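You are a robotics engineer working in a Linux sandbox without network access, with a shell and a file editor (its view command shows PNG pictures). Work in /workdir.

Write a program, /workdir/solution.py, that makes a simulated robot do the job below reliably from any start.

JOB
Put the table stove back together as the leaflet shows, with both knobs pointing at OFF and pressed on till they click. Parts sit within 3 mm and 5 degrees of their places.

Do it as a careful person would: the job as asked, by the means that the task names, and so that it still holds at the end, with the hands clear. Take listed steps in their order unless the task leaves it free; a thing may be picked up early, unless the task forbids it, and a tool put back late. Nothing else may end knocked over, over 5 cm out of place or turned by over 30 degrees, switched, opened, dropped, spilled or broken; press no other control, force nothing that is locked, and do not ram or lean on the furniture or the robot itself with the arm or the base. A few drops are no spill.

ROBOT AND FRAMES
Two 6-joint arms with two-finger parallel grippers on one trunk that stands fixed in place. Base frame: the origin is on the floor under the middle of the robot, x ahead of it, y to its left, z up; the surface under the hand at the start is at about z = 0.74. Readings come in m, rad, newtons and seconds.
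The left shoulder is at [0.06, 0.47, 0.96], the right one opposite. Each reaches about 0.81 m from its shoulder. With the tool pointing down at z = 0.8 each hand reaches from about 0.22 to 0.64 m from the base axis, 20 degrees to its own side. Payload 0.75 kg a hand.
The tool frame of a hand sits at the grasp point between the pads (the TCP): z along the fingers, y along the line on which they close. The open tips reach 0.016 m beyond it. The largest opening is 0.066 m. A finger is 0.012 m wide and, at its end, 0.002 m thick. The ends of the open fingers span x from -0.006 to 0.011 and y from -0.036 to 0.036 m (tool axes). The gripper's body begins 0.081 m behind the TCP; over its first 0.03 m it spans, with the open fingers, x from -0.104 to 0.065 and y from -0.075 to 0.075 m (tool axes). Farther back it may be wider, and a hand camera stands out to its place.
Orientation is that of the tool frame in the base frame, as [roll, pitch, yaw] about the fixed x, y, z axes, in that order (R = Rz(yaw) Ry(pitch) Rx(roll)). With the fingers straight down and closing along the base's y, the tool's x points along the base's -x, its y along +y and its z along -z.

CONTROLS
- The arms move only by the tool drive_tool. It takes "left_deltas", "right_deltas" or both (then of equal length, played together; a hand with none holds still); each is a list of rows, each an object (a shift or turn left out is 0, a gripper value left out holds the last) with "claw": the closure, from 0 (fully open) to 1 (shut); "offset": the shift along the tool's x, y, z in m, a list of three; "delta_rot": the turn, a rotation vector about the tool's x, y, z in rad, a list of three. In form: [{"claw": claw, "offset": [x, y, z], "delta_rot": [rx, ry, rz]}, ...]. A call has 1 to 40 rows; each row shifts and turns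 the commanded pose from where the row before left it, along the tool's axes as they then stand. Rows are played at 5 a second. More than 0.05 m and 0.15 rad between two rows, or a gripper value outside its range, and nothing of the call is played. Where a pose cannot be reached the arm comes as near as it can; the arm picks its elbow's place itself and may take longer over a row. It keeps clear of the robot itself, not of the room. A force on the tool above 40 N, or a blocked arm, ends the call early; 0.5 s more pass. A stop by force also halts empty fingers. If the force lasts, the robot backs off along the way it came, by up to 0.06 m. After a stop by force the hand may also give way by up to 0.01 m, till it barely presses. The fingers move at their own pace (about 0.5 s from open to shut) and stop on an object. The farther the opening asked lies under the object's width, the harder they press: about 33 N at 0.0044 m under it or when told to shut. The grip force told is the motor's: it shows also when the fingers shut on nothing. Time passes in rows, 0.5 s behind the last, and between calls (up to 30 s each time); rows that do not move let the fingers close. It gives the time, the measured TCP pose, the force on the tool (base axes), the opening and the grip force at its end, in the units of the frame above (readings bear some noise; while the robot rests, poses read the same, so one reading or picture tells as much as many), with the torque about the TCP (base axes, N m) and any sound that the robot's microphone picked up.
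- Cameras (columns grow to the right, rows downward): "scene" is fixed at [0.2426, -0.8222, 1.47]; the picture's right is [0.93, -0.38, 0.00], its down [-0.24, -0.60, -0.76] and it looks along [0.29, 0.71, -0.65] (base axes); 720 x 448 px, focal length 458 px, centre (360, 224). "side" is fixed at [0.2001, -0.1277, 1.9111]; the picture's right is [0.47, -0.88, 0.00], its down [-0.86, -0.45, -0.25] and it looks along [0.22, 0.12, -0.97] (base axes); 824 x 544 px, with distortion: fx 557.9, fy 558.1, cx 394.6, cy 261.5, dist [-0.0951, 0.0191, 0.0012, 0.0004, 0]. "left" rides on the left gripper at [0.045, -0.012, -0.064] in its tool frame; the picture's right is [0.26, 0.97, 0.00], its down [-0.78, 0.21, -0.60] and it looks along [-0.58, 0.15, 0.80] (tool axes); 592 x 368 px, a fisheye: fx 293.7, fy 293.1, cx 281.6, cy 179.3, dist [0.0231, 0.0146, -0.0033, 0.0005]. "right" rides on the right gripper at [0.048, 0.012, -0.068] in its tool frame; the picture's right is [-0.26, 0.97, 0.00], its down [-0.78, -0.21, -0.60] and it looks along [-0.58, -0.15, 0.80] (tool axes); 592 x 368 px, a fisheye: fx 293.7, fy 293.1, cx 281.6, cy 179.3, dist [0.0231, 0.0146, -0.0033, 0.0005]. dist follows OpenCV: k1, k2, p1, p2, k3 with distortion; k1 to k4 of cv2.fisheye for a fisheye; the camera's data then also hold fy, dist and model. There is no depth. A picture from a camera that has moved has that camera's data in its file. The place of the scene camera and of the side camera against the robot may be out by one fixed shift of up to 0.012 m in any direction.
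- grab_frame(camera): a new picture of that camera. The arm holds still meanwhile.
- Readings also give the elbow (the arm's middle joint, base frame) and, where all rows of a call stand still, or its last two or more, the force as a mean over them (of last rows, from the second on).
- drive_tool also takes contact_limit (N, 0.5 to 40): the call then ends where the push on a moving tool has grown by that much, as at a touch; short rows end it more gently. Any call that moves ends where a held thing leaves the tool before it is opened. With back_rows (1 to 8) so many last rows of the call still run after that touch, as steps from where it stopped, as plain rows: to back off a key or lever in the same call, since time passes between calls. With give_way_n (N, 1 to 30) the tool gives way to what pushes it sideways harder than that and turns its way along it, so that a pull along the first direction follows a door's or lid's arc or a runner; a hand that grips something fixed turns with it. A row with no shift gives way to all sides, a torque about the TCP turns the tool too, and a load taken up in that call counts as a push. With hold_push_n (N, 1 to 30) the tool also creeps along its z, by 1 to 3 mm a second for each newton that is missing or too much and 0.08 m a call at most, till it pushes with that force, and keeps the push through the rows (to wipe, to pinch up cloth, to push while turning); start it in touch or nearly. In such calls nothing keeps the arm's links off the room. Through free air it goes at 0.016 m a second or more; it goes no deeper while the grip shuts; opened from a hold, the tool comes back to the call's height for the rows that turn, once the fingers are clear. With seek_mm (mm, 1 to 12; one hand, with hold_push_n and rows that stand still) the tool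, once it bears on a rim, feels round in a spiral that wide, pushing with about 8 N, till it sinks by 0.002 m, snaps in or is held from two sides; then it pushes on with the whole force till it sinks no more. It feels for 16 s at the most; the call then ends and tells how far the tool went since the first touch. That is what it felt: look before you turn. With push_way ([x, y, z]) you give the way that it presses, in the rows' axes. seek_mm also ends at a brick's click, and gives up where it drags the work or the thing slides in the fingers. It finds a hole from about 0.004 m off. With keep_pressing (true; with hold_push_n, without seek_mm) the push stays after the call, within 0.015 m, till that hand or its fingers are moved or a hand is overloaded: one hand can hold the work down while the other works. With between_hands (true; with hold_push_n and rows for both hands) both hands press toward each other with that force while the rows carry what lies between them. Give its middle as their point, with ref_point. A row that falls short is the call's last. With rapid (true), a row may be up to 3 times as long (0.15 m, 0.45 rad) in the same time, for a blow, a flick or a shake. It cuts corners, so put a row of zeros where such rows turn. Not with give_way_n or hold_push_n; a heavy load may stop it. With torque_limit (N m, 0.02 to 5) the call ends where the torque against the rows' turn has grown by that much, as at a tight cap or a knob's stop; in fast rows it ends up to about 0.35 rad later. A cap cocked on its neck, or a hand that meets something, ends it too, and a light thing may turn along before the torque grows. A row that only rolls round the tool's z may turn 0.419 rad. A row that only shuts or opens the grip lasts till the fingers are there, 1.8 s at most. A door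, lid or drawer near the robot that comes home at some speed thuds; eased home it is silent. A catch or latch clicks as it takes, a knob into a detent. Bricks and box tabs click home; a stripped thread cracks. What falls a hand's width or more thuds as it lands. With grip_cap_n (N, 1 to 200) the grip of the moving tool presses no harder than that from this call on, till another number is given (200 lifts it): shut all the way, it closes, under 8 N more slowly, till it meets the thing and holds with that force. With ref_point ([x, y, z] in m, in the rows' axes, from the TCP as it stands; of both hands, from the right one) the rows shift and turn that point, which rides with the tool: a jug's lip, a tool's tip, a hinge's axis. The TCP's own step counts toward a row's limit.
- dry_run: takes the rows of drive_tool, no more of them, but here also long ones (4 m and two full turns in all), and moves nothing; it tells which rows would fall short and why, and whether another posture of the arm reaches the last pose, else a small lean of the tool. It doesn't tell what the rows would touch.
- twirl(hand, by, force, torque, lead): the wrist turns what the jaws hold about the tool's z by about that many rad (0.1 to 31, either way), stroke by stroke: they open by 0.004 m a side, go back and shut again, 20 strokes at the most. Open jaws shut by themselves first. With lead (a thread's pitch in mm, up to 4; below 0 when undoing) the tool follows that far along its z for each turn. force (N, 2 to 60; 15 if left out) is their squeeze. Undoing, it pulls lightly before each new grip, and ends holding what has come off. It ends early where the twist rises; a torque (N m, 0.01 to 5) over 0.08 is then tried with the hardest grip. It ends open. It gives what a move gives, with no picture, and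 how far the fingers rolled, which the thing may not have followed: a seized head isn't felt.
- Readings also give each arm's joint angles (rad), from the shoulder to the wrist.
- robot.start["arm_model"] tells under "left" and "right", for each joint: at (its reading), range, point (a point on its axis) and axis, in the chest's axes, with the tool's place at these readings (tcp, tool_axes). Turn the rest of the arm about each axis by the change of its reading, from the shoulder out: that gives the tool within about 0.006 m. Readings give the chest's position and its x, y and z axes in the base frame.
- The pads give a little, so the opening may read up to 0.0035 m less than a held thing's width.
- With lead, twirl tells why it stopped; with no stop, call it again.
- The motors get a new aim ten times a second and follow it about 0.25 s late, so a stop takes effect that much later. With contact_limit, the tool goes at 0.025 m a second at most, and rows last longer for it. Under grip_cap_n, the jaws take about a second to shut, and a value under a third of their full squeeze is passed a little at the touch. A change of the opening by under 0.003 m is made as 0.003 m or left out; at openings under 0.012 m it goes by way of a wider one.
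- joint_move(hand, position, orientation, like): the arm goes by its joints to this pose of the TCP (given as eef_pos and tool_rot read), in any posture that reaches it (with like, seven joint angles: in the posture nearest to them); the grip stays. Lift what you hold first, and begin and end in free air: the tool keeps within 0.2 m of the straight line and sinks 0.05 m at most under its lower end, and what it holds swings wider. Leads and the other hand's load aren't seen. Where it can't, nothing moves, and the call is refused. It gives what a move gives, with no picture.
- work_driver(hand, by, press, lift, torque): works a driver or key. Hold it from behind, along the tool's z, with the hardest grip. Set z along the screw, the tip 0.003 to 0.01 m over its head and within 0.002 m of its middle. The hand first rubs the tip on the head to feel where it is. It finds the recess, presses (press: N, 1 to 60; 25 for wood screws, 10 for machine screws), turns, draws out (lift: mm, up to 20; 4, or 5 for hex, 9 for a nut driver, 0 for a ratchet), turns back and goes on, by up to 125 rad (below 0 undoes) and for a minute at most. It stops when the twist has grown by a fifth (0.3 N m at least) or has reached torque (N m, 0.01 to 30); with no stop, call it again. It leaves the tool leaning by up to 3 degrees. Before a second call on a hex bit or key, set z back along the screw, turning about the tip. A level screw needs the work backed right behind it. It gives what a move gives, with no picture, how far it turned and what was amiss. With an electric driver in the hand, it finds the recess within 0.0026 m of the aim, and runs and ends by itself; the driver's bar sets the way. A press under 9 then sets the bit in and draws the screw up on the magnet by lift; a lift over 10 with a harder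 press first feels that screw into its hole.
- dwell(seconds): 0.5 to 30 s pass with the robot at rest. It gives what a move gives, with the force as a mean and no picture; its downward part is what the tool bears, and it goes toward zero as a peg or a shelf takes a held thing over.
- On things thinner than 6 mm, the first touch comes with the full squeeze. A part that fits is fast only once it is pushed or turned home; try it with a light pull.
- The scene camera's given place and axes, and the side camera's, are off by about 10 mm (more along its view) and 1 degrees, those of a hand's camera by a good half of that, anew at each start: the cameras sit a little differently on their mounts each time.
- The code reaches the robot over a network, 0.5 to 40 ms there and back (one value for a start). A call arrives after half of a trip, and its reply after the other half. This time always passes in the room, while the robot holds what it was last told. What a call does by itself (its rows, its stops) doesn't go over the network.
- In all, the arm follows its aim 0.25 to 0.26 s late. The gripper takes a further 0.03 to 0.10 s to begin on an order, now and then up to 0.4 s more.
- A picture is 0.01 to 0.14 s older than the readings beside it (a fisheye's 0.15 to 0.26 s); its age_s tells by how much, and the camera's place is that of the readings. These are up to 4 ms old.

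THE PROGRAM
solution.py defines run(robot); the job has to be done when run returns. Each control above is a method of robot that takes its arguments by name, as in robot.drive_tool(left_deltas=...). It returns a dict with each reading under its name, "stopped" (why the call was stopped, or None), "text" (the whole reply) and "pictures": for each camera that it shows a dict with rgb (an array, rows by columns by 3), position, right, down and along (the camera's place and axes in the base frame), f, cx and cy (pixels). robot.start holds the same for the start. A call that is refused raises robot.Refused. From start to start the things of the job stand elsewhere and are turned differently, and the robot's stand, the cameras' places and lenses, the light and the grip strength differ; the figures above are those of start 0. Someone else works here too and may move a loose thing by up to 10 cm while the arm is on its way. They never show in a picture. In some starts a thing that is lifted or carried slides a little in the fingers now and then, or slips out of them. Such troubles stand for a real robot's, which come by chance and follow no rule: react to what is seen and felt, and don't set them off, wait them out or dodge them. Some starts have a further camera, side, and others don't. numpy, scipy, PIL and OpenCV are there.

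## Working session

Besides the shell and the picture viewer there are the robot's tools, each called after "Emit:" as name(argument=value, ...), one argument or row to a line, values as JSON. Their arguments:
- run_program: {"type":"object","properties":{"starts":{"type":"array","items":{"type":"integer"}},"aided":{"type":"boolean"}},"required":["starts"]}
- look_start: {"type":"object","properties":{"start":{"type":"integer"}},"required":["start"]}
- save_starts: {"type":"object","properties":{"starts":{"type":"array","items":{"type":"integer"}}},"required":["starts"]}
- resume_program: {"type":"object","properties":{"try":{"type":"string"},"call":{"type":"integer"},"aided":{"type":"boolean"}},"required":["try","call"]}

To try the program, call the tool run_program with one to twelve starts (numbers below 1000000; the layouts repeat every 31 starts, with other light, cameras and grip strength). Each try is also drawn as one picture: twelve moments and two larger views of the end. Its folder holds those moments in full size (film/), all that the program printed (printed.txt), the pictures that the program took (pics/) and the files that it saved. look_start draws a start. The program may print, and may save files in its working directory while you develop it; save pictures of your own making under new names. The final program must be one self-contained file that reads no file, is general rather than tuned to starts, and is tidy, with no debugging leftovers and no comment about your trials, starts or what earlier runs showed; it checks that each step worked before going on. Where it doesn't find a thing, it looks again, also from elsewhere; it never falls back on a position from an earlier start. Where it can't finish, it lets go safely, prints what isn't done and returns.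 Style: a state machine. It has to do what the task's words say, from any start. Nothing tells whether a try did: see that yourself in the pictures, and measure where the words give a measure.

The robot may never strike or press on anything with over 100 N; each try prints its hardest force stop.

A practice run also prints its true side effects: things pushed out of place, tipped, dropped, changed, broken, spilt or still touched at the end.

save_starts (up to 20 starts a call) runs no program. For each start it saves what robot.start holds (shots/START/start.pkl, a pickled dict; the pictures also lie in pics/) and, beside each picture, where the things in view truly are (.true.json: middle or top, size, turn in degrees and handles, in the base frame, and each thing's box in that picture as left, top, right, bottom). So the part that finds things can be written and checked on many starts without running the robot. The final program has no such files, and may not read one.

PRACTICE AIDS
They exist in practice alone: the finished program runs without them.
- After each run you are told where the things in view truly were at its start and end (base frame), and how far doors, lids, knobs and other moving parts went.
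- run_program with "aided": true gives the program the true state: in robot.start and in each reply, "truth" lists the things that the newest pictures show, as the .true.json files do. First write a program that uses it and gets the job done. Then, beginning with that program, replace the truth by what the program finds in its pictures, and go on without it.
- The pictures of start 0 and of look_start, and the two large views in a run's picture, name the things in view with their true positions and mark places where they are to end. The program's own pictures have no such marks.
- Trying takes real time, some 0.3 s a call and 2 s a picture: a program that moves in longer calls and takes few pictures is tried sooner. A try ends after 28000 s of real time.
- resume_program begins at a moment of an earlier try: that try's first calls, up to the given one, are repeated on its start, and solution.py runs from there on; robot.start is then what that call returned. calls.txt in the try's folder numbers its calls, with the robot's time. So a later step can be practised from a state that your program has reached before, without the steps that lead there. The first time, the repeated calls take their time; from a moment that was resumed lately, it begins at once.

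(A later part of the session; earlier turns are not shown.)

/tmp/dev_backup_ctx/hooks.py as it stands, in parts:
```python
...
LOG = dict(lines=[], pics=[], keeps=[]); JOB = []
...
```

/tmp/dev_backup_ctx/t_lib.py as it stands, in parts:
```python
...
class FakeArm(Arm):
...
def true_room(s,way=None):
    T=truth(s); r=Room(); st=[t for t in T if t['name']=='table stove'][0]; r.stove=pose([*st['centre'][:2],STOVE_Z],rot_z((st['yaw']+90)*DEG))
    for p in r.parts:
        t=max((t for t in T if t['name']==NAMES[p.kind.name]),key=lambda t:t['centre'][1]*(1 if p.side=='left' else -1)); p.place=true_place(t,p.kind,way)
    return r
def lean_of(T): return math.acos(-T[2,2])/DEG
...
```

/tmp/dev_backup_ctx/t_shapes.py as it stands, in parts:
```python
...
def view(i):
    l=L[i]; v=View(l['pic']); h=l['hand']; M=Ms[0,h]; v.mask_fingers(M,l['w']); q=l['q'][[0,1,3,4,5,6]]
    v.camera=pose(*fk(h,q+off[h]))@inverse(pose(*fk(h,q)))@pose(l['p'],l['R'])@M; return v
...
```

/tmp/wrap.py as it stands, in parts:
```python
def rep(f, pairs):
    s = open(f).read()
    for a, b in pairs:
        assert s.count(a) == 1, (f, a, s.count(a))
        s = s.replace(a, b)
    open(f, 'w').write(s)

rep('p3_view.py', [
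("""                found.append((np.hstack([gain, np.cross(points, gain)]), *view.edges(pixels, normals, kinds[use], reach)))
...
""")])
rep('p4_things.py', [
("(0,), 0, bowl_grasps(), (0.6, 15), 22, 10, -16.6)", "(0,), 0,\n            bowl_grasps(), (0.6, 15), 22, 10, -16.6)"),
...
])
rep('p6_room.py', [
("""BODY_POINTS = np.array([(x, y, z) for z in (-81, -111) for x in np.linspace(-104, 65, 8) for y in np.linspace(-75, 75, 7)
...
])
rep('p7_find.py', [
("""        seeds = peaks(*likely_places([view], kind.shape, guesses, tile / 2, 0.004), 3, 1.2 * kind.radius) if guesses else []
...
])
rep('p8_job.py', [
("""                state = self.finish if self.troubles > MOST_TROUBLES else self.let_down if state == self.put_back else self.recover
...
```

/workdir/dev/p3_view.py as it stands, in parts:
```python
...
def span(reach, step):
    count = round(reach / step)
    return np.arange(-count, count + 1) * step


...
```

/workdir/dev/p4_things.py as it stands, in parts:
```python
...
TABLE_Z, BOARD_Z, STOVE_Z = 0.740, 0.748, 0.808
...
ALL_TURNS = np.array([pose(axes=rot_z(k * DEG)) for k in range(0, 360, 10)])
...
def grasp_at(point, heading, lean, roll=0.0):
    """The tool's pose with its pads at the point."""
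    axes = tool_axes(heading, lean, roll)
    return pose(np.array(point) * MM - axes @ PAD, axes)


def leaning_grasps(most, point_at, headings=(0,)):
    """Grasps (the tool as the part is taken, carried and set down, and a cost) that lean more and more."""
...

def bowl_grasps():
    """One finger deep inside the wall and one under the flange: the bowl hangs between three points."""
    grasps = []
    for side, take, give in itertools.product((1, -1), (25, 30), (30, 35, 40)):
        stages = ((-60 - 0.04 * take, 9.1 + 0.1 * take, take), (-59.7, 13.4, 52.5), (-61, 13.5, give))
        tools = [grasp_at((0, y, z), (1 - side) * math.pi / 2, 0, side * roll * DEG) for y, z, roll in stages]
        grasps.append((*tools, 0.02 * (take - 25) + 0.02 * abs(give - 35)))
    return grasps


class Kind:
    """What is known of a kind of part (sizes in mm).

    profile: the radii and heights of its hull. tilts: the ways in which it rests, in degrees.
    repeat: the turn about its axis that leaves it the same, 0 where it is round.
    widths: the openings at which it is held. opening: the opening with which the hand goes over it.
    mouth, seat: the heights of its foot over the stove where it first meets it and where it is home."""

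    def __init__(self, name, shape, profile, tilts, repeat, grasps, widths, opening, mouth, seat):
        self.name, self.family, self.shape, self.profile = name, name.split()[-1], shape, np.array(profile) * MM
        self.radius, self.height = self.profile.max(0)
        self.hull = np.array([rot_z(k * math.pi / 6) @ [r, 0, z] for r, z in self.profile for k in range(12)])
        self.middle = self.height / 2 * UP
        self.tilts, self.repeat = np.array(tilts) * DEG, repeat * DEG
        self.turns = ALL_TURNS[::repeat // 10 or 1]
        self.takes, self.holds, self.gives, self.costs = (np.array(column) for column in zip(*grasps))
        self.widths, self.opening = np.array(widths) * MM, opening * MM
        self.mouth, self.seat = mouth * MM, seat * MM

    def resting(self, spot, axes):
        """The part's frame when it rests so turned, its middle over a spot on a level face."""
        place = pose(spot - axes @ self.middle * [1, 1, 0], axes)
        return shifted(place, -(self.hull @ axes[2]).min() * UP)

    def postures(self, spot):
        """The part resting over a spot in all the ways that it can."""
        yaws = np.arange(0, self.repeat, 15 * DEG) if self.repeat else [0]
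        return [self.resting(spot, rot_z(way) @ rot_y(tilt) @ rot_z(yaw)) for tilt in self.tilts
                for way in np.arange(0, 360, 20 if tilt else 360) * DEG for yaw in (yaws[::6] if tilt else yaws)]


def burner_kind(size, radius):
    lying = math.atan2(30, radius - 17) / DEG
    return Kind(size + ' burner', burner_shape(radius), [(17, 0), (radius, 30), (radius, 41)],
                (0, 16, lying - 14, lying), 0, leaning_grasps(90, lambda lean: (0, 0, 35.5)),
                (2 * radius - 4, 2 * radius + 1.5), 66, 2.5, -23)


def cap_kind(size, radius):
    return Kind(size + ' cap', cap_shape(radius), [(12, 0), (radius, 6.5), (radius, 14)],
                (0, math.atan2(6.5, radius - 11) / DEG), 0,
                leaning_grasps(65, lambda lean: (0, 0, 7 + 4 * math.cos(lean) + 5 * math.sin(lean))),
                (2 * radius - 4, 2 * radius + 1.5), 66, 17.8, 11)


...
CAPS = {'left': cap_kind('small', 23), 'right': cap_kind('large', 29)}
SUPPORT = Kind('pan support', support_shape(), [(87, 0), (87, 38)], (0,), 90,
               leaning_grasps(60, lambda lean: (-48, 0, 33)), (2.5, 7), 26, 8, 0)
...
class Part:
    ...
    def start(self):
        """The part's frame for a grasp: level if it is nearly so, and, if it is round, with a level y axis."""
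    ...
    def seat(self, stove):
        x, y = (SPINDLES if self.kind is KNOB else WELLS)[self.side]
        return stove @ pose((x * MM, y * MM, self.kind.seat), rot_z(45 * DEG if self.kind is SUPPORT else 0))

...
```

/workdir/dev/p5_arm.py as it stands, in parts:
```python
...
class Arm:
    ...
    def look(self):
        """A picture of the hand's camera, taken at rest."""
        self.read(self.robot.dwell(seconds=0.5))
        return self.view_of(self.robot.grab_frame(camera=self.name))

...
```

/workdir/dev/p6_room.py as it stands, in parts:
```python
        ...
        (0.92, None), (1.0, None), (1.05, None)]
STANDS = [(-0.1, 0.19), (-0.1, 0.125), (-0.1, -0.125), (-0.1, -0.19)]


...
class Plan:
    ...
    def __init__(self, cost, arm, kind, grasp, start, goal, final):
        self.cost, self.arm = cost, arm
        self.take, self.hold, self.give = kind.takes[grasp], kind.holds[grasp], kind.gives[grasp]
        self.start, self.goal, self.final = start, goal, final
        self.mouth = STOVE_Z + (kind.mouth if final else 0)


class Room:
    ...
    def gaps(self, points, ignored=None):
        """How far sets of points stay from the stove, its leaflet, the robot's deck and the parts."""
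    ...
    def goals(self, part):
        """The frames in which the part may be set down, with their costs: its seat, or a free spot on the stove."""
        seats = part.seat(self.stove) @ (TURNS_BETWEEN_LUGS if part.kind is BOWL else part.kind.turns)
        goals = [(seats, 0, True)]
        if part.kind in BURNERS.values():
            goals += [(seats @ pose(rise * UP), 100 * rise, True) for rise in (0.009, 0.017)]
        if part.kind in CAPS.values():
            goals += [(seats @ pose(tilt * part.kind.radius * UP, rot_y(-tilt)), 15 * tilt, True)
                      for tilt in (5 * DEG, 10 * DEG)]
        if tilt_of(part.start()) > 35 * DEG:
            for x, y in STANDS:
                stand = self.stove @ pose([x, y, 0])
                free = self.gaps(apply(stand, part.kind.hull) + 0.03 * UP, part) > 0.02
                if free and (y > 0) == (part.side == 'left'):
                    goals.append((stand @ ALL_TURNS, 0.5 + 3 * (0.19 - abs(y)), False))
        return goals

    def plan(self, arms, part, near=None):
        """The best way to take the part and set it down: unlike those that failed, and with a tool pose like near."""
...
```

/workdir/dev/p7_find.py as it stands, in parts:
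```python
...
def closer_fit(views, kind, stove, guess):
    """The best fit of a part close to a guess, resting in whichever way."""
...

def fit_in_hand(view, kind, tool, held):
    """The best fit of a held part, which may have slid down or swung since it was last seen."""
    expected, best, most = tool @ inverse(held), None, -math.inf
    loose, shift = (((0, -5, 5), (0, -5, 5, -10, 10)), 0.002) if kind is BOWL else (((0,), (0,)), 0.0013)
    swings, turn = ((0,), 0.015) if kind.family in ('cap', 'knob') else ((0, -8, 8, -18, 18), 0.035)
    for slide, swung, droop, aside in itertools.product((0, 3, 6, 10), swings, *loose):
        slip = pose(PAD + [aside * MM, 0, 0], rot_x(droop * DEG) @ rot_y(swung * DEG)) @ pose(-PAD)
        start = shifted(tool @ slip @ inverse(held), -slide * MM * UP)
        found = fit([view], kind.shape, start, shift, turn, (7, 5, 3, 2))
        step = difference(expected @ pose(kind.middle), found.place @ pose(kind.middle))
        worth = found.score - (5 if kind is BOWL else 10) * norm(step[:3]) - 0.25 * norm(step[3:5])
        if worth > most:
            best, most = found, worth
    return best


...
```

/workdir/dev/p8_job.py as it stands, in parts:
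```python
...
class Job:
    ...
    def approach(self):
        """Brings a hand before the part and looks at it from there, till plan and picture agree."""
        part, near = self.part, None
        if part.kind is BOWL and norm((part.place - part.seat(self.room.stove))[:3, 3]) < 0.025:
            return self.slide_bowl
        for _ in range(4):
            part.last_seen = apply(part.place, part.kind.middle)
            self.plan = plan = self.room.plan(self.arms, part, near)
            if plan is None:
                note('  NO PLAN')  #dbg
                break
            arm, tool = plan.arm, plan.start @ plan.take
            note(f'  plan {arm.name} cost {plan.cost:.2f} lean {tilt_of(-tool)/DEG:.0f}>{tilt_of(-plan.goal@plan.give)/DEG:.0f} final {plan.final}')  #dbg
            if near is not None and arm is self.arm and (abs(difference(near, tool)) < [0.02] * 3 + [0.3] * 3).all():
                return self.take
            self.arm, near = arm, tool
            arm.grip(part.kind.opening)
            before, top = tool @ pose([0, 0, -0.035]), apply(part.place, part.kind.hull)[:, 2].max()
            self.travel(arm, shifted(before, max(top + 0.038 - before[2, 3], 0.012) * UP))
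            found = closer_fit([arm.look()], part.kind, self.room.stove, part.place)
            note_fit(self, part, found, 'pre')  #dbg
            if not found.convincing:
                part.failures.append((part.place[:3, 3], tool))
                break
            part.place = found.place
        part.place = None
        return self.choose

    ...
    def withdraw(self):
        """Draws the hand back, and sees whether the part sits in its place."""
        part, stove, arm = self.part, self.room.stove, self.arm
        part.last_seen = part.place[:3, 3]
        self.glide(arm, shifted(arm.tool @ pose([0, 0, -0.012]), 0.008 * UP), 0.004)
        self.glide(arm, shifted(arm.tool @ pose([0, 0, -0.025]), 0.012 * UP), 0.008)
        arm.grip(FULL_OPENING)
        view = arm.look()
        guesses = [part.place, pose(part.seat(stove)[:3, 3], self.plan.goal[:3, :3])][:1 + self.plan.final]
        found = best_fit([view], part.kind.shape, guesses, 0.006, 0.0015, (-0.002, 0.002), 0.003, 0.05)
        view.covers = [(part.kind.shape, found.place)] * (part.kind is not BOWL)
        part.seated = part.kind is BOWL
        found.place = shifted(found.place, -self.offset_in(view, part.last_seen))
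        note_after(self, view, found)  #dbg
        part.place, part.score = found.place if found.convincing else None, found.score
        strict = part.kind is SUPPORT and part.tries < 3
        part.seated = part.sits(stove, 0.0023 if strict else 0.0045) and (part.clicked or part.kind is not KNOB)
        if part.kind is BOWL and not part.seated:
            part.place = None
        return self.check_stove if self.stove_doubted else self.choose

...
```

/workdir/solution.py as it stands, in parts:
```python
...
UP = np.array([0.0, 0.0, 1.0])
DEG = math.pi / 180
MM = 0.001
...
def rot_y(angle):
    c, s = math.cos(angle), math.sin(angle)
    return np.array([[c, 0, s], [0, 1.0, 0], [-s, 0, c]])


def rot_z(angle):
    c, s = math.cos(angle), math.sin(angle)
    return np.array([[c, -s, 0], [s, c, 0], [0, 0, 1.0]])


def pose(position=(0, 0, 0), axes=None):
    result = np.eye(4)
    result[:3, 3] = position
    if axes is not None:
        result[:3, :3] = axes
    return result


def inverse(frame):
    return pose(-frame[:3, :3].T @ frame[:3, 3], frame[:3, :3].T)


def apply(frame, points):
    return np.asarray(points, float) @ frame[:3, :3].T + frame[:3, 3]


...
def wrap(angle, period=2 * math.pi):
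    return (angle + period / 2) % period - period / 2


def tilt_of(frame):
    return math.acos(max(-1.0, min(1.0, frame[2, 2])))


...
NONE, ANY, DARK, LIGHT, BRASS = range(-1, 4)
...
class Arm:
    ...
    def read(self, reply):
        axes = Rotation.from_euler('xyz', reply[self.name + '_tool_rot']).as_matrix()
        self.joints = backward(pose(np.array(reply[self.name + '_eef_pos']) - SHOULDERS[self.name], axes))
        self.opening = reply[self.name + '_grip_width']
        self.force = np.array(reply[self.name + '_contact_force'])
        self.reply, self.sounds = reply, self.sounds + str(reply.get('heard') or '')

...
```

```bash
cd /workdir/dev
mkdir -p good_034; cp p[0-8]_*.py good_034/; cp ../solution.py good_034/solution.py
cat > /tmp/e1.py <<'EOF'
exec(open('/tmp/wrap.py').read().split("rep('p3_view.py'")[0])
rep('p4_things.py', [
('''def bowl_grasps():''', '''def upturned_grasps(height):
    """Grasps on the rim of a part that lies upside down, with the camera under the leaning hand or over it."""
    grasps = []
    for lean in span(60 * DEG, 5 * DEG):
        point = 0, 0, 1 + 4 * math.cos(lean) + 5 * abs(math.sin(lean))
        grasp = pose([0, 0, height * MM], rot_y(math.pi)) @ grasp_at(point, 0, lean)
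        grasps.append((grasp, grasp, grasp, 0.6 * lean ** 2))
    return grasps


def bowl_grasps():'''),
('''    mouth, seat: the heights of its foot over the stove where it first meets it and where it is home."""
''', '''    mouth, seat: the heights of its foot over the stove where it first meets it and where it is home.
    righted: the tilts at which it may be let go when it is turned over from upside down."""
'''),
("widths, opening, mouth, seat):", "widths, opening, mouth, seat, righted=()):"),
("        self.mouth, self.seat = mouth * MM, seat * MM\n", "        self.mouth, self.seat, self.righted = mouth * MM, seat * MM, np.array(righted) * DEG\n"),
('''        return [self.resting(spot, rot_z(way) @ rot_y(tilt) @ rot_z(yaw)) for tilt in self.tilts
                for way in np.arange(0, 360, 20 if tilt else 360) * DEG for yaw in (yaws[::6] if tilt else yaws)]
''', '''        return [self.resting(spot, rot_z(way) @ rot_y(tilt) @ rot_z(yaw)) for tilt in self.tilts
                for way in np.arange(0, 360, 20 if 0 < tilt < 3 else 360) * DEG for yaw in yaws]
'''),
('''                (0, 16, lying - 14, lying), 0, leaning_grasps(90, lambda lean: (0, 0, 35.5)),
                (2 * radius - 4, 2 * radius + 1.5), 66, 2.5, -23)
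''', '''                (0, 16, lying - 14, lying, 180), 0, leaning_grasps(90, lambda lean: (0, 0, 35.5)) + upturned_grasps(41),
                (2 * radius - 4, 2 * radius + 1.5), 66, 2.5, -23, (lying,))
'''),
('''                leaning_grasps(65, lambda lean: (0, 0, 7 + 4 * math.cos(lean) + 5 * math.sin(lean))),
                (2 * radius - 4, 2 * radius + 1.5), 66, 17.8, 11)
''', '''                leaning_grasps(65, lambda lean: (0, 0, 7 + 4 * math.cos(lean) + 5 * math.sin(lean)))
                + upturned_grasps(14), (2 * radius - 4, 2 * radius + 1.5), 66, 17.8, 11, (55, 65, 72))
'''),
])
rep('p6_room.py', [
("        self.mouth = STOVE_Z + (kind.mouth if final else 0)\n", "        self.mouth = STOVE_Z + kind.mouth if final else goal[2, 3]\n"),
('''        if tilt_of(part.start()) > 35 * DEG:
            for x, y in STANDS:
                stand = self.stove @ pose([x, y, 0])
                free = self.gaps(apply(stand, part.kind.hull) + 0.03 * UP, part) > 0.02
                if free and (y > 0) == (part.side == 'left'):
                    goals.append((stand @ ALL_TURNS, 0.5 + 3 * (0.19 - abs(y)), False))
        return goals
''', '''        if tilt_of(part.start()) > 120 * DEG:
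            goals = self.stands(part, TURNING_STANDS, [math.pi], 4)
            for tilt in part.kind.righted:
                goals += self.stands(part, TURNING_STANDS, [tilt, -tilt], tilt)
        elif tilt_of(part.start()) > 35 * DEG:
            goals += self.stands(part, STANDS, [0], 0.5)
        return goals

    def stands(self, part, spots, tilts, cost):
        """The free spots on the part's side of the stove as goals, at which it is tilted in one of these ways."""
        kind, goals = part.kind, []
        for x, y in spots:
            stand = self.stove @ pose([x, y if part.side == 'left' else -y, 0])
            if self.gaps(apply(stand, kind.hull) + 0.03 * UP, part) > 0.02:
                frames = [stand @ ALL_TURNS @ kind.resting(np.zeros(3), rot_y(tilt)) for tilt in tilts]
                goals.append((np.concatenate(frames), cost + 3 * (0.19 - y), False))
        return goals
'''),
("STANDS = [(-0.1, 0.19), (-0.1, 0.125), (-0.1, -0.125), (-0.1, -0.19)]\n", "STANDS, TURNING_STANDS = [(-0.1, 0.19), (-0.1, 0.125)], [(-0.085, 0.19), (-0.085, 0.125)]\n"),
])
EOF
python /tmp/e1.py; grep -n "tilts\b\|repeat" p4_things.py | head -20
cat > t_flip.py <<'EOF'
exec(open('/workdir/dev/t_lib.py').read())
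def note(*a,**k): pass
arms=[FakeArm('left'),FakeArm('right')]
for s in [int(a) for a in sys.argv[1:]]:
    for idx in (2,3,4,5):
        r=true_room(s)
        for p in r.parts[:idx]: p.place=p.seat(r.stove); p.seated=True
        p=r.parts[idx]; k=p.kind; c=apply(p.place,k.middle); p.place=k.resting(np.array([c[0],c[1],BOARD_Z]),rot_y(math.pi)); o=f'{s} {p}:'; t0=time.time()
        for n in range(5):
            pl=r.plan(arms,p)
            if pl is None: o+=' NONE'; break
            a=pl.start@pl.take; b=pl.goal@pl.give; sg=lambda T:lean_of(T)*(1 if T[2,0]<0 else -1)
            o+=f' [{pl.arm.name[0]} c{pl.cost:.1f} {sg(a):.0f}>{sg(b):.0f} tilt{tilt_of(pl.goal)/DEG:.0f} y{apply(inverse(r.stove),pl.goal[:3,3])[1]*1000:.0f}]'
            if pl.final: break
            p.place=pl.goal
            if k.family=='cap' and tilt_of(pl.goal)<2: p.place=k.resting(np.array([*pl.goal[:2,3],STOVE_Z]),np.eye(3))
        print(o,f'{time.time()-t0:.1f}s',flush=True)
EOF
export OMP_NUM_THREADS=1; nproc; python t_flip.py 0 10 16 15
```

```text
129:    profile: the radii and heights of its hull. tilts: the ways in which it rests, in degrees.
130:    repeat: the turn about its axis that leaves it the same, 0 where it is round.
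133:    righted: the tilts at which it may be let go when it is turned over from upside down."""
135:    def __init__(self, name, shape, profile, tilts, repeat, grasps, widths, opening, mouth, seat, righted=()):
140:        self.tilts, self.repeat = np.array(tilts) * DEG, repeat * DEG
141:        self.turns = ALL_TURNS[::repeat // 10 or 1]
153:        yaws = np.arange(0, self.repeat, 15 * DEG) if self.repeat else [0]
154:        return [self.resting(spot, rot_z(way) @ rot_y(tilt) @ rot_z(yaw)) for tilt in self.tilts
200:        if not self.kind.repeat:
216:        turned = abs(wrap(yaw_of(seen), self.kind.repeat)) if self.kind.repeat else 0
1
0 left small burner: [l c2.1 35>-66 tilt79 y210] [l c0.9 -34>45 tilt0 y122] 5.5s
0 right large burner: [r c2.3 -35>77 tilt68 y-209] [r c0.6 -38>30 tilt0 y-122] 5.4s
0 left small cap: [l c2.0 -35>80 tilt65 y196] [l c0.3 10>10 tilt0 y122] 6.5s
0 right large cap: [r c2.5 -30>78 tilt72 y-197] [r c0.3 10>10 tilt0 y-122] 6.5s
10 left small burner: [l c2.0 40>-61 tilt79 y209] [l c2.4 23>90 tilt0 y190] [l c4.5 60>60 tilt0 y122] 6.0s
10 right large burner: [r c2.0 45>-67 tilt68 y-187] [r c1.1 -10>65 tilt0 y-190] [r c0.5 30>30 tilt0 y-122] 4.6s
10 left small cap: [l c1.9 -30>78 tilt72 y191] [l c3.5 60>60 tilt0 y122] 7.0s
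10 right large cap: [r c1.9 40>-68 tilt72 y-196] [r c0.7 30>30 tilt0 y-122] 4.1s
16 left small burner: [l c2.2 35>-66 tilt79 y210] [l c0.9 -34>45 tilt0 y122] 3.5s
16 right large burner: [r c2.2 -35>77 tilt68 y-187] [r c0.8 -29>40 tilt0 y-122] 5.7s
16 left small cap: [l c2.3 -35>80 tilt65 y196] [l c0.2 -0>-0 tilt0 y122] 6.7s
16 right large cap: [r c2.5 -20>88 tilt72 y-189] [r c0.3 20>20 tilt0 y-122] 7.1s
15 left small burner: [l c1.9 -30>71 tilt79 y210] [l c1.1 -25>55 tilt0 y190] [l c0.3 25>25 tilt0 y122] 4.5s
15 right large burner: [r c2.0 -35>77 tilt68 y-190] [r c1.2 10>70 tilt0 y-190] [r c0.9 35>35 tilt0 y-122] 6.1s
15 left small cap: [l c2.1 -20>88 tilt72 y197] [l c0.4 25>25 tilt0 y122] 6.2s
15 right large cap: [r c1.9 -25>83 tilt72 y-189] [r c0.9 40>40 tilt0 y-122] 6.9s
```

```bash
cd /workdir/dev; cat > /tmp/e2.py <<'EOF'
exec(open('/tmp/wrap.py').read().split("rep('p3_view.py'")[0])
rep('p7_find.py', [
('''def fit_in_hand(''', '''def shows_spigot(view, place):
    return False


def cap_as_seen(view, place, upturned):
    """The frame of a cap whose disc is at that place: upside down if it is known to be, or if its spigot shows."""
    over = place if tilt_of(place) > 90 * DEG else place @ CAP_OVER
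    return over if upturned or shows_spigot(view, over) else over @ CAP_OVER


def fit_in_hand('''),
])
rep('p4_things.py', [
("SUPPORT = Kind(", "CAP_OVER = pose([0, 0, 0.0205], rot_y(math.pi))\nSUPPORT = Kind("),
])
rep('p8_job.py', [
('''            found = closer_fit([arm.look()], part.kind, self.room.stove, part.place)
''', '''            view = arm.look()
            found = closer_fit([view], part.kind, self.room.stove, part.place)
'''),
('''                break
            part.place = found.place
''', '''                break
            if part.kind.family == 'cap':
                found.place = cap_as_seen(view, found.place, tilt_of(part.place) > 90 * DEG)
            part.place = found.place
'''),
])
EOF
python /tmp/e2.py
cat > x6.py <<'EOF'

# test: get burners and caps upside down first
CHEAT = True
STAGE = {}; HOME = {}
_goals, _spigot, _let_go, _choose = Room.goals, shows_spigot, Job.let_go, Job.choose
def spot_goals(room, part, tilt):
    x, y = HOME[part]; n = int(abs(x * 1e4)) % 2
    z = BOARD_Z
    if n: x, y, z = *apply(room.stove, [-0.07, 0.37 if part.side == 'left' else -0.37, 0])[:2], BOARD_Z
    return [(pose([x, y, z]) @ ALL_TURNS @ part.kind.resting(np.zeros(3), rot_y(tilt)), 0, False)]
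def goals(room, part):
    st = STAGE.setdefault(part, 0); HOME.setdefault(part, apply(part.place, part.kind.middle)[:2]); k = part.kind
    if k.family == 'burner' and st < 2:
        if tilt_of(part.place) < 35 * DEG: return room.stands(part, TURNING_STANDS, [k.righted[0], -k.righted[0]], 0)
        if tilt_of(part.place) < 120 * DEG: return room.stands(part, TURNING_STANDS, [math.pi], 0)
        return spot_goals(room, part, math.pi)
    if k.family == 'cap' and st == 1:
        return spot_goals(room, part, math.pi if tilt_of(part.place) > 2 else 0)
    return _goals(room, part)
Room.goals = goals
def shows_spigot(view, place):
    st = STAGE.get(JOB[0].part, 0); real = _spigot(view, place)
    note('  spigot stage', st, real); LOG['keeps'].append(dict(pic=view.index, kind=JOB[0].part.kind.name, place=place, tag=f'spigot{st}'))
    return True if st == 0 else real if not CHEAT else st in (1, 2)
def let_go(self):
    p = self.part; p.tries = 1
    if p.kind.family == 'cap': STAGE[p] += 1
    if p.kind.family == 'burner' and (tilt_of(self.plan.goal) > 2 or STAGE[p] >= 2): STAGE[p] += 1
    return _let_go(self)
Job.let_go = let_go
def choose(self):
    for p in self.room.parts[:2]: p.centred = True
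    if all(p.seated for p in self.room.parts[:6]): return None
    return _choose(self)
Job.choose = choose
EOF
./mk.sh dev x6.py; sed -n 1,8p x6.py
```

```text
# test: get burners and caps upside down first
CHEAT = True
STAGE = {}; HOME = {}
_goals, _spigot, _let_go, _choose = Room.goals, shows_spigot, Job.let_go, Job.choose
def spot_goals(room, part, tilt):
    x, y = HOME[part]; n = int(abs(x * 1e4)) % 2
    z = BOARD_Z
```

Emit:
run_program(
  starts=[0,105,15],
  aided=true,
)

```text
start 0: the program ran to its end; ended at 1675 s after 1008 calls; force stops 1, the hardest at 42 N; side effects: none; picture: runs/035_start0/film.png
truly, at the start (base frame, m): table stove middle [0.51, 0.0, 0.782], turned -90.0 degrees; drip bowl middle [0.347, 0.428, 0.757], turned 95.0 degrees; pan support middle [0.583, 0.419, 0.767], turned 115.0 degrees; small burner middle [0.328, 0.196, 0.768], turned -175.0 degrees; small burner cap middle [0.281, 0.108, 0.755], turned -98.0 degrees; drip bowl middle [0.37, -0.421, 0.757], turned 103.0 degrees; pan support middle [0.645, -0.341, 0.767], turned -179.0 degrees; large burner middle [0.308, -0.199, 0.768], turned -23.0 degrees; large burner cap middle [0.315, -0.09, 0.755], turned -90.0 degrees; stove knob middle [0.315, 0.031, 0.762], turned -125.0 degrees; stove knob middle [0.315, -0.031, 0.762], turned -55.0 degrees; narrow white board middle [0.315, 0.0, 0.744], turned -90.0 degrees; long grey board middle [0.488, -0.358, 0.744], turned -90.0 degrees
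truly, at the end (base frame, m): table stove middle [0.51, 0.0, 0.782], turned -90.0 degrees; drip bowl middle [0.539, 0.123, 0.8], turned -2.0 degrees; pan support middle [0.583, 0.419, 0.767], turned 115.0 degrees; small burner middle [0.536, 0.122, 0.805], turned -153.0 degrees; small burner cap middle [0.537, 0.122, 0.826], turned 89.0 degrees; drip bowl middle [0.536, -0.12, 0.8], turned 4.0 degrees; pan support middle [0.645, -0.341, 0.767], turned -179.0 degrees; large burner middle [0.536, -0.122, 0.805], turned 104.0 degrees; large burner cap middle [0.535, -0.122, 0.826], turned 92.0 degrees; stove knob middle [0.315, 0.031, 0.762], turned -125.0 degrees; stove knob middle [0.315, -0.031, 0.762], turned -55.0 degrees; long grey board middle [0.488, -0.358, 0.744], turned -90.0 degrees; stove leaflet middle [0.775, 0.024, 0.873], turned -87.0 degrees; narrow white board middle [0.315, 0.001, 0.744], turned -90.0 degrees; long white board middle [0.462, 0.403, 0.744], turned -97.0 degrees; white cake box right front ear middle [0.361, 0.649, 0.741], turned to -0.0 degrees (shut 90.0, open 0.0)
truly, parts that move: white cake box right side turns from 90 (shut) to 0 (open) degrees: -0 at the start, -0 to -0 on the way, -0 at the end; white cake box right back ear turns from 90 (shut) to 0 (open) degrees: 0 at the start, 0 to 0 on the way, 0 at the end; white cake box right front ear turns from 90 (shut) to 0 (open) degrees: -0 at the start, -0 to -0 on the way, -0 at the end; white cake box inner wall turns from 90 (shut) to 0 (open) degrees: -0 at the start, -0 to -0 on the way, -0 at the end
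tries [1, 1, 1, 1, 1, 1, 0, 0, 0, 0] cpu 171

start 105: the program ran to its end; ended at 1869 s after 1154 calls; force stops 0; side effects: none; picture: runs/035_start105/film.png
truly, at the start (base frame, m): table stove middle [0.56, 0.0, 0.782], turned -90.0 degrees; drip bowl middle [0.445, 0.376, 0.757], turned -88.0 degrees; pan support middle [0.704, 0.411, 0.766], turned 47.0 degrees; small burner middle [0.381, 0.194, 0.768], turned 92.0 degrees; small burner cap middle [0.376, 0.105, 0.755], turned 163.0 degrees; drip bowl middle [0.364, -0.346, 0.757], turned 106.0 degrees; pan support middle [0.598, -0.365, 0.767], turned -45.0 degrees; large burner middle [0.365, -0.2, 0.768], turned 22.0 degrees; large burner cap middle [0.365, -0.09, 0.755], turned -90.0 degrees; stove knob middle [0.365, 0.031, 0.762], turned -125.0 degrees; stove knob middle [0.365, -0.031, 0.762], turned -55.0 degrees; narrow white board middle [0.365, 0.0, 0.744], turned -90.0 degrees; long white board middle [0.545, 0.379, 0.744], turned -88.0 degrees; long grey board middle [0.51, -0.365, 0.744], turned -90.0 degrees
truly, at the end (base frame, m): table stove middle [0.56, 0.0, 0.782], turned -90.0 degrees; drip bowl middle [0.588, 0.121, 0.8], turned -65.0 degrees; pan support middle [0.704, 0.411, 0.766], turned 47.0 degrees; small burner middle [0.586, 0.123, 0.805], turned 105.0 degrees; small burner cap middle [0.586, 0.123, 0.826], turned -163.0 degrees; drip bowl middle [0.585, -0.12, 0.8], turned 9.0 degrees; pan support middle [0.598, -0.365, 0.767], turned -45.0 degrees; large burner middle [0.586, -0.122, 0.805], turned 125.0 degrees; large burner cap middle [0.585, -0.122, 0.826], turned 131.0 degrees; stove knob middle [0.365, 0.031, 0.762], turned -125.0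 degrees; stove knob middle [0.365, -0.031, 0.762], turned -55.0 degrees; long grey board middle [0.509, -0.365, 0.744], turned -90.0 degrees; narrow white board middle [0.365, 0.0, 0.744], turned -90.0 degrees; stove leaflet middle [0.841, 0.038, 0.873], turned -80.0 degrees; white cake box right front ear middle [0.411, 0.65, 0.741], turned to -0.0 degrees (shut 90.0, open 0.0); long white board middle [0.545, 0.379, 0.744], turned -88.0 degrees
truly, parts that move: white cake box right side turns from 90 (shut) to 0 (open) degrees: -0 at the start, -0 to -0 on the way, -0 at the end; white cake box right back ear turns from 90 (shut) to 0 (open) degrees: 0 at the start, 0 to 0 on the way, 0 at the end; white cake box right front ear turns from 90 (shut) to 0 (open) degrees: -0 at the start, -0 to -0 on the way, -0 at the end; white cake box inner wall turns from 90 (shut) to 0 (open) degrees: -0 at the start, -0 to -0 on the way, -0 at the end
left small burner: the grip missed
left small burner: stopped in row 30 (left hand): the held thing left the tool; the commanded pose is now the measured one
tries [1, 1, 1, 1, 1, 1, 0, 0, 0, 0] cpu 197

start 15: the program ran to its end; ended at 1583 s after 982 calls; force stops 0; side effects: none; picture: runs/035_start15/film.png
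truly, at the start (base frame, m): table stove middle [0.61, 0.05, 0.782], turned -90.0 degrees; drip bowl middle [0.463, 0.431, 0.757], turned -81.0 degrees; pan support middle [0.648, 0.462, 0.767], turned -36.0 degrees; small burner middle [0.355, 0.292, 0.76], turned -160.0 degrees; small burner cap middle [0.414, 0.135, 0.755], turned -89.0 degrees; drip bowl middle [0.46, -0.315, 0.757], turned -90.0 degrees; pan support middle [0.648, -0.315, 0.767], turned -45.0 degrees; large burner middle [0.406, -0.141, 0.768], turned 119.0 degrees; large burner cap middle [0.417, -0.045, 0.755], turned -89.0 degrees; stove knob middle [0.415, 0.076, 0.762], turned -124.0 degrees; stove knob middle [0.416, 0.014, 0.762], turned -54.0 degrees; narrow white board middle [0.415, 0.045, 0.744], turned -89.0 degrees; long grey board middle [0.56, -0.315, 0.744], turned -90.0 degrees
truly, at the end (base frame, m): table stove middle [0.61, 0.05, 0.782], turned -90.0 degrees; drip bowl middle [0.638, 0.172, 0.8], turned -125.0 degrees; pan support middle [0.648, 0.462, 0.767], turned -36.0 degrees; small burner middle [0.636, 0.172, 0.805], turned -17.0 degrees; small burner cap middle [0.634, 0.172, 0.833], turned 14.0 degrees; drip bowl middle [0.637, -0.071, 0.8], turned -136.0 degrees; pan support middle [0.648, -0.315, 0.767], turned -45.0 degrees; large burner middle [0.636, -0.071, 0.805], turned 35.0 degrees; large burner cap middle [0.636, -0.071, 0.826], turned -29.0 degrees; stove knob middle [0.415, 0.076, 0.762], turned -124.0 degrees; stove knob middle [0.416, 0.014, 0.762], turned -54.0 degrees; long grey board middle [0.56, -0.315, 0.744], turned -90.0 degrees; narrow white board middle [0.415, 0.045, 0.744], turned -89.0 degrees; stove leaflet middle [0.88, 0.057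, 0.873], turned -91.0 degrees; long white board middle [0.561, 0.448, 0.744], turned -81.0 degrees; white cake box right front ear middle [0.461, 0.7, 0.741], turned to -0.0 degrees (shut 90.0, open 0.0)
truly, parts that move: white cake box right side turns from 90 (shut) to 0 (open) degrees: -0 at the start, -0 to -0 on the way, -0 at the end; white cake box right back ear turns from 90 (shut) to 0 (open) degrees: 0 at the start, 0 to 0 on the way, 0 at the end; white cake box right front ear turns from 90 (shut) to 0 (open) degrees: -0 at the start, -0 to -0 on the way, -0 at the end; white cake box inner wall turns from 90 (shut) to 0 (open) degrees: -0 at the start, -0 to -0 on the way, -0 at the end; white cake box wall top turns from 90 (shut) to 0 (open) degrees: -0 at the start, -0 to -0 on the way, -0 at the end; white cake box right lid wing turns from 90 (shut) to 0 (open) degrees: 0 at the start, 0 to 0 on the way, 0 at the end
left small burner: stopped in row 6 (left hand): the held thing left the tool; the commanded pose is now the measured one
left small cap: stopped in row 4 (left hand): the held thing left the tool; the commanded pose is now the measured one
tries [1, 1, 1, 1, 1, 1, 0, 0, 0, 0] cpu 180
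```

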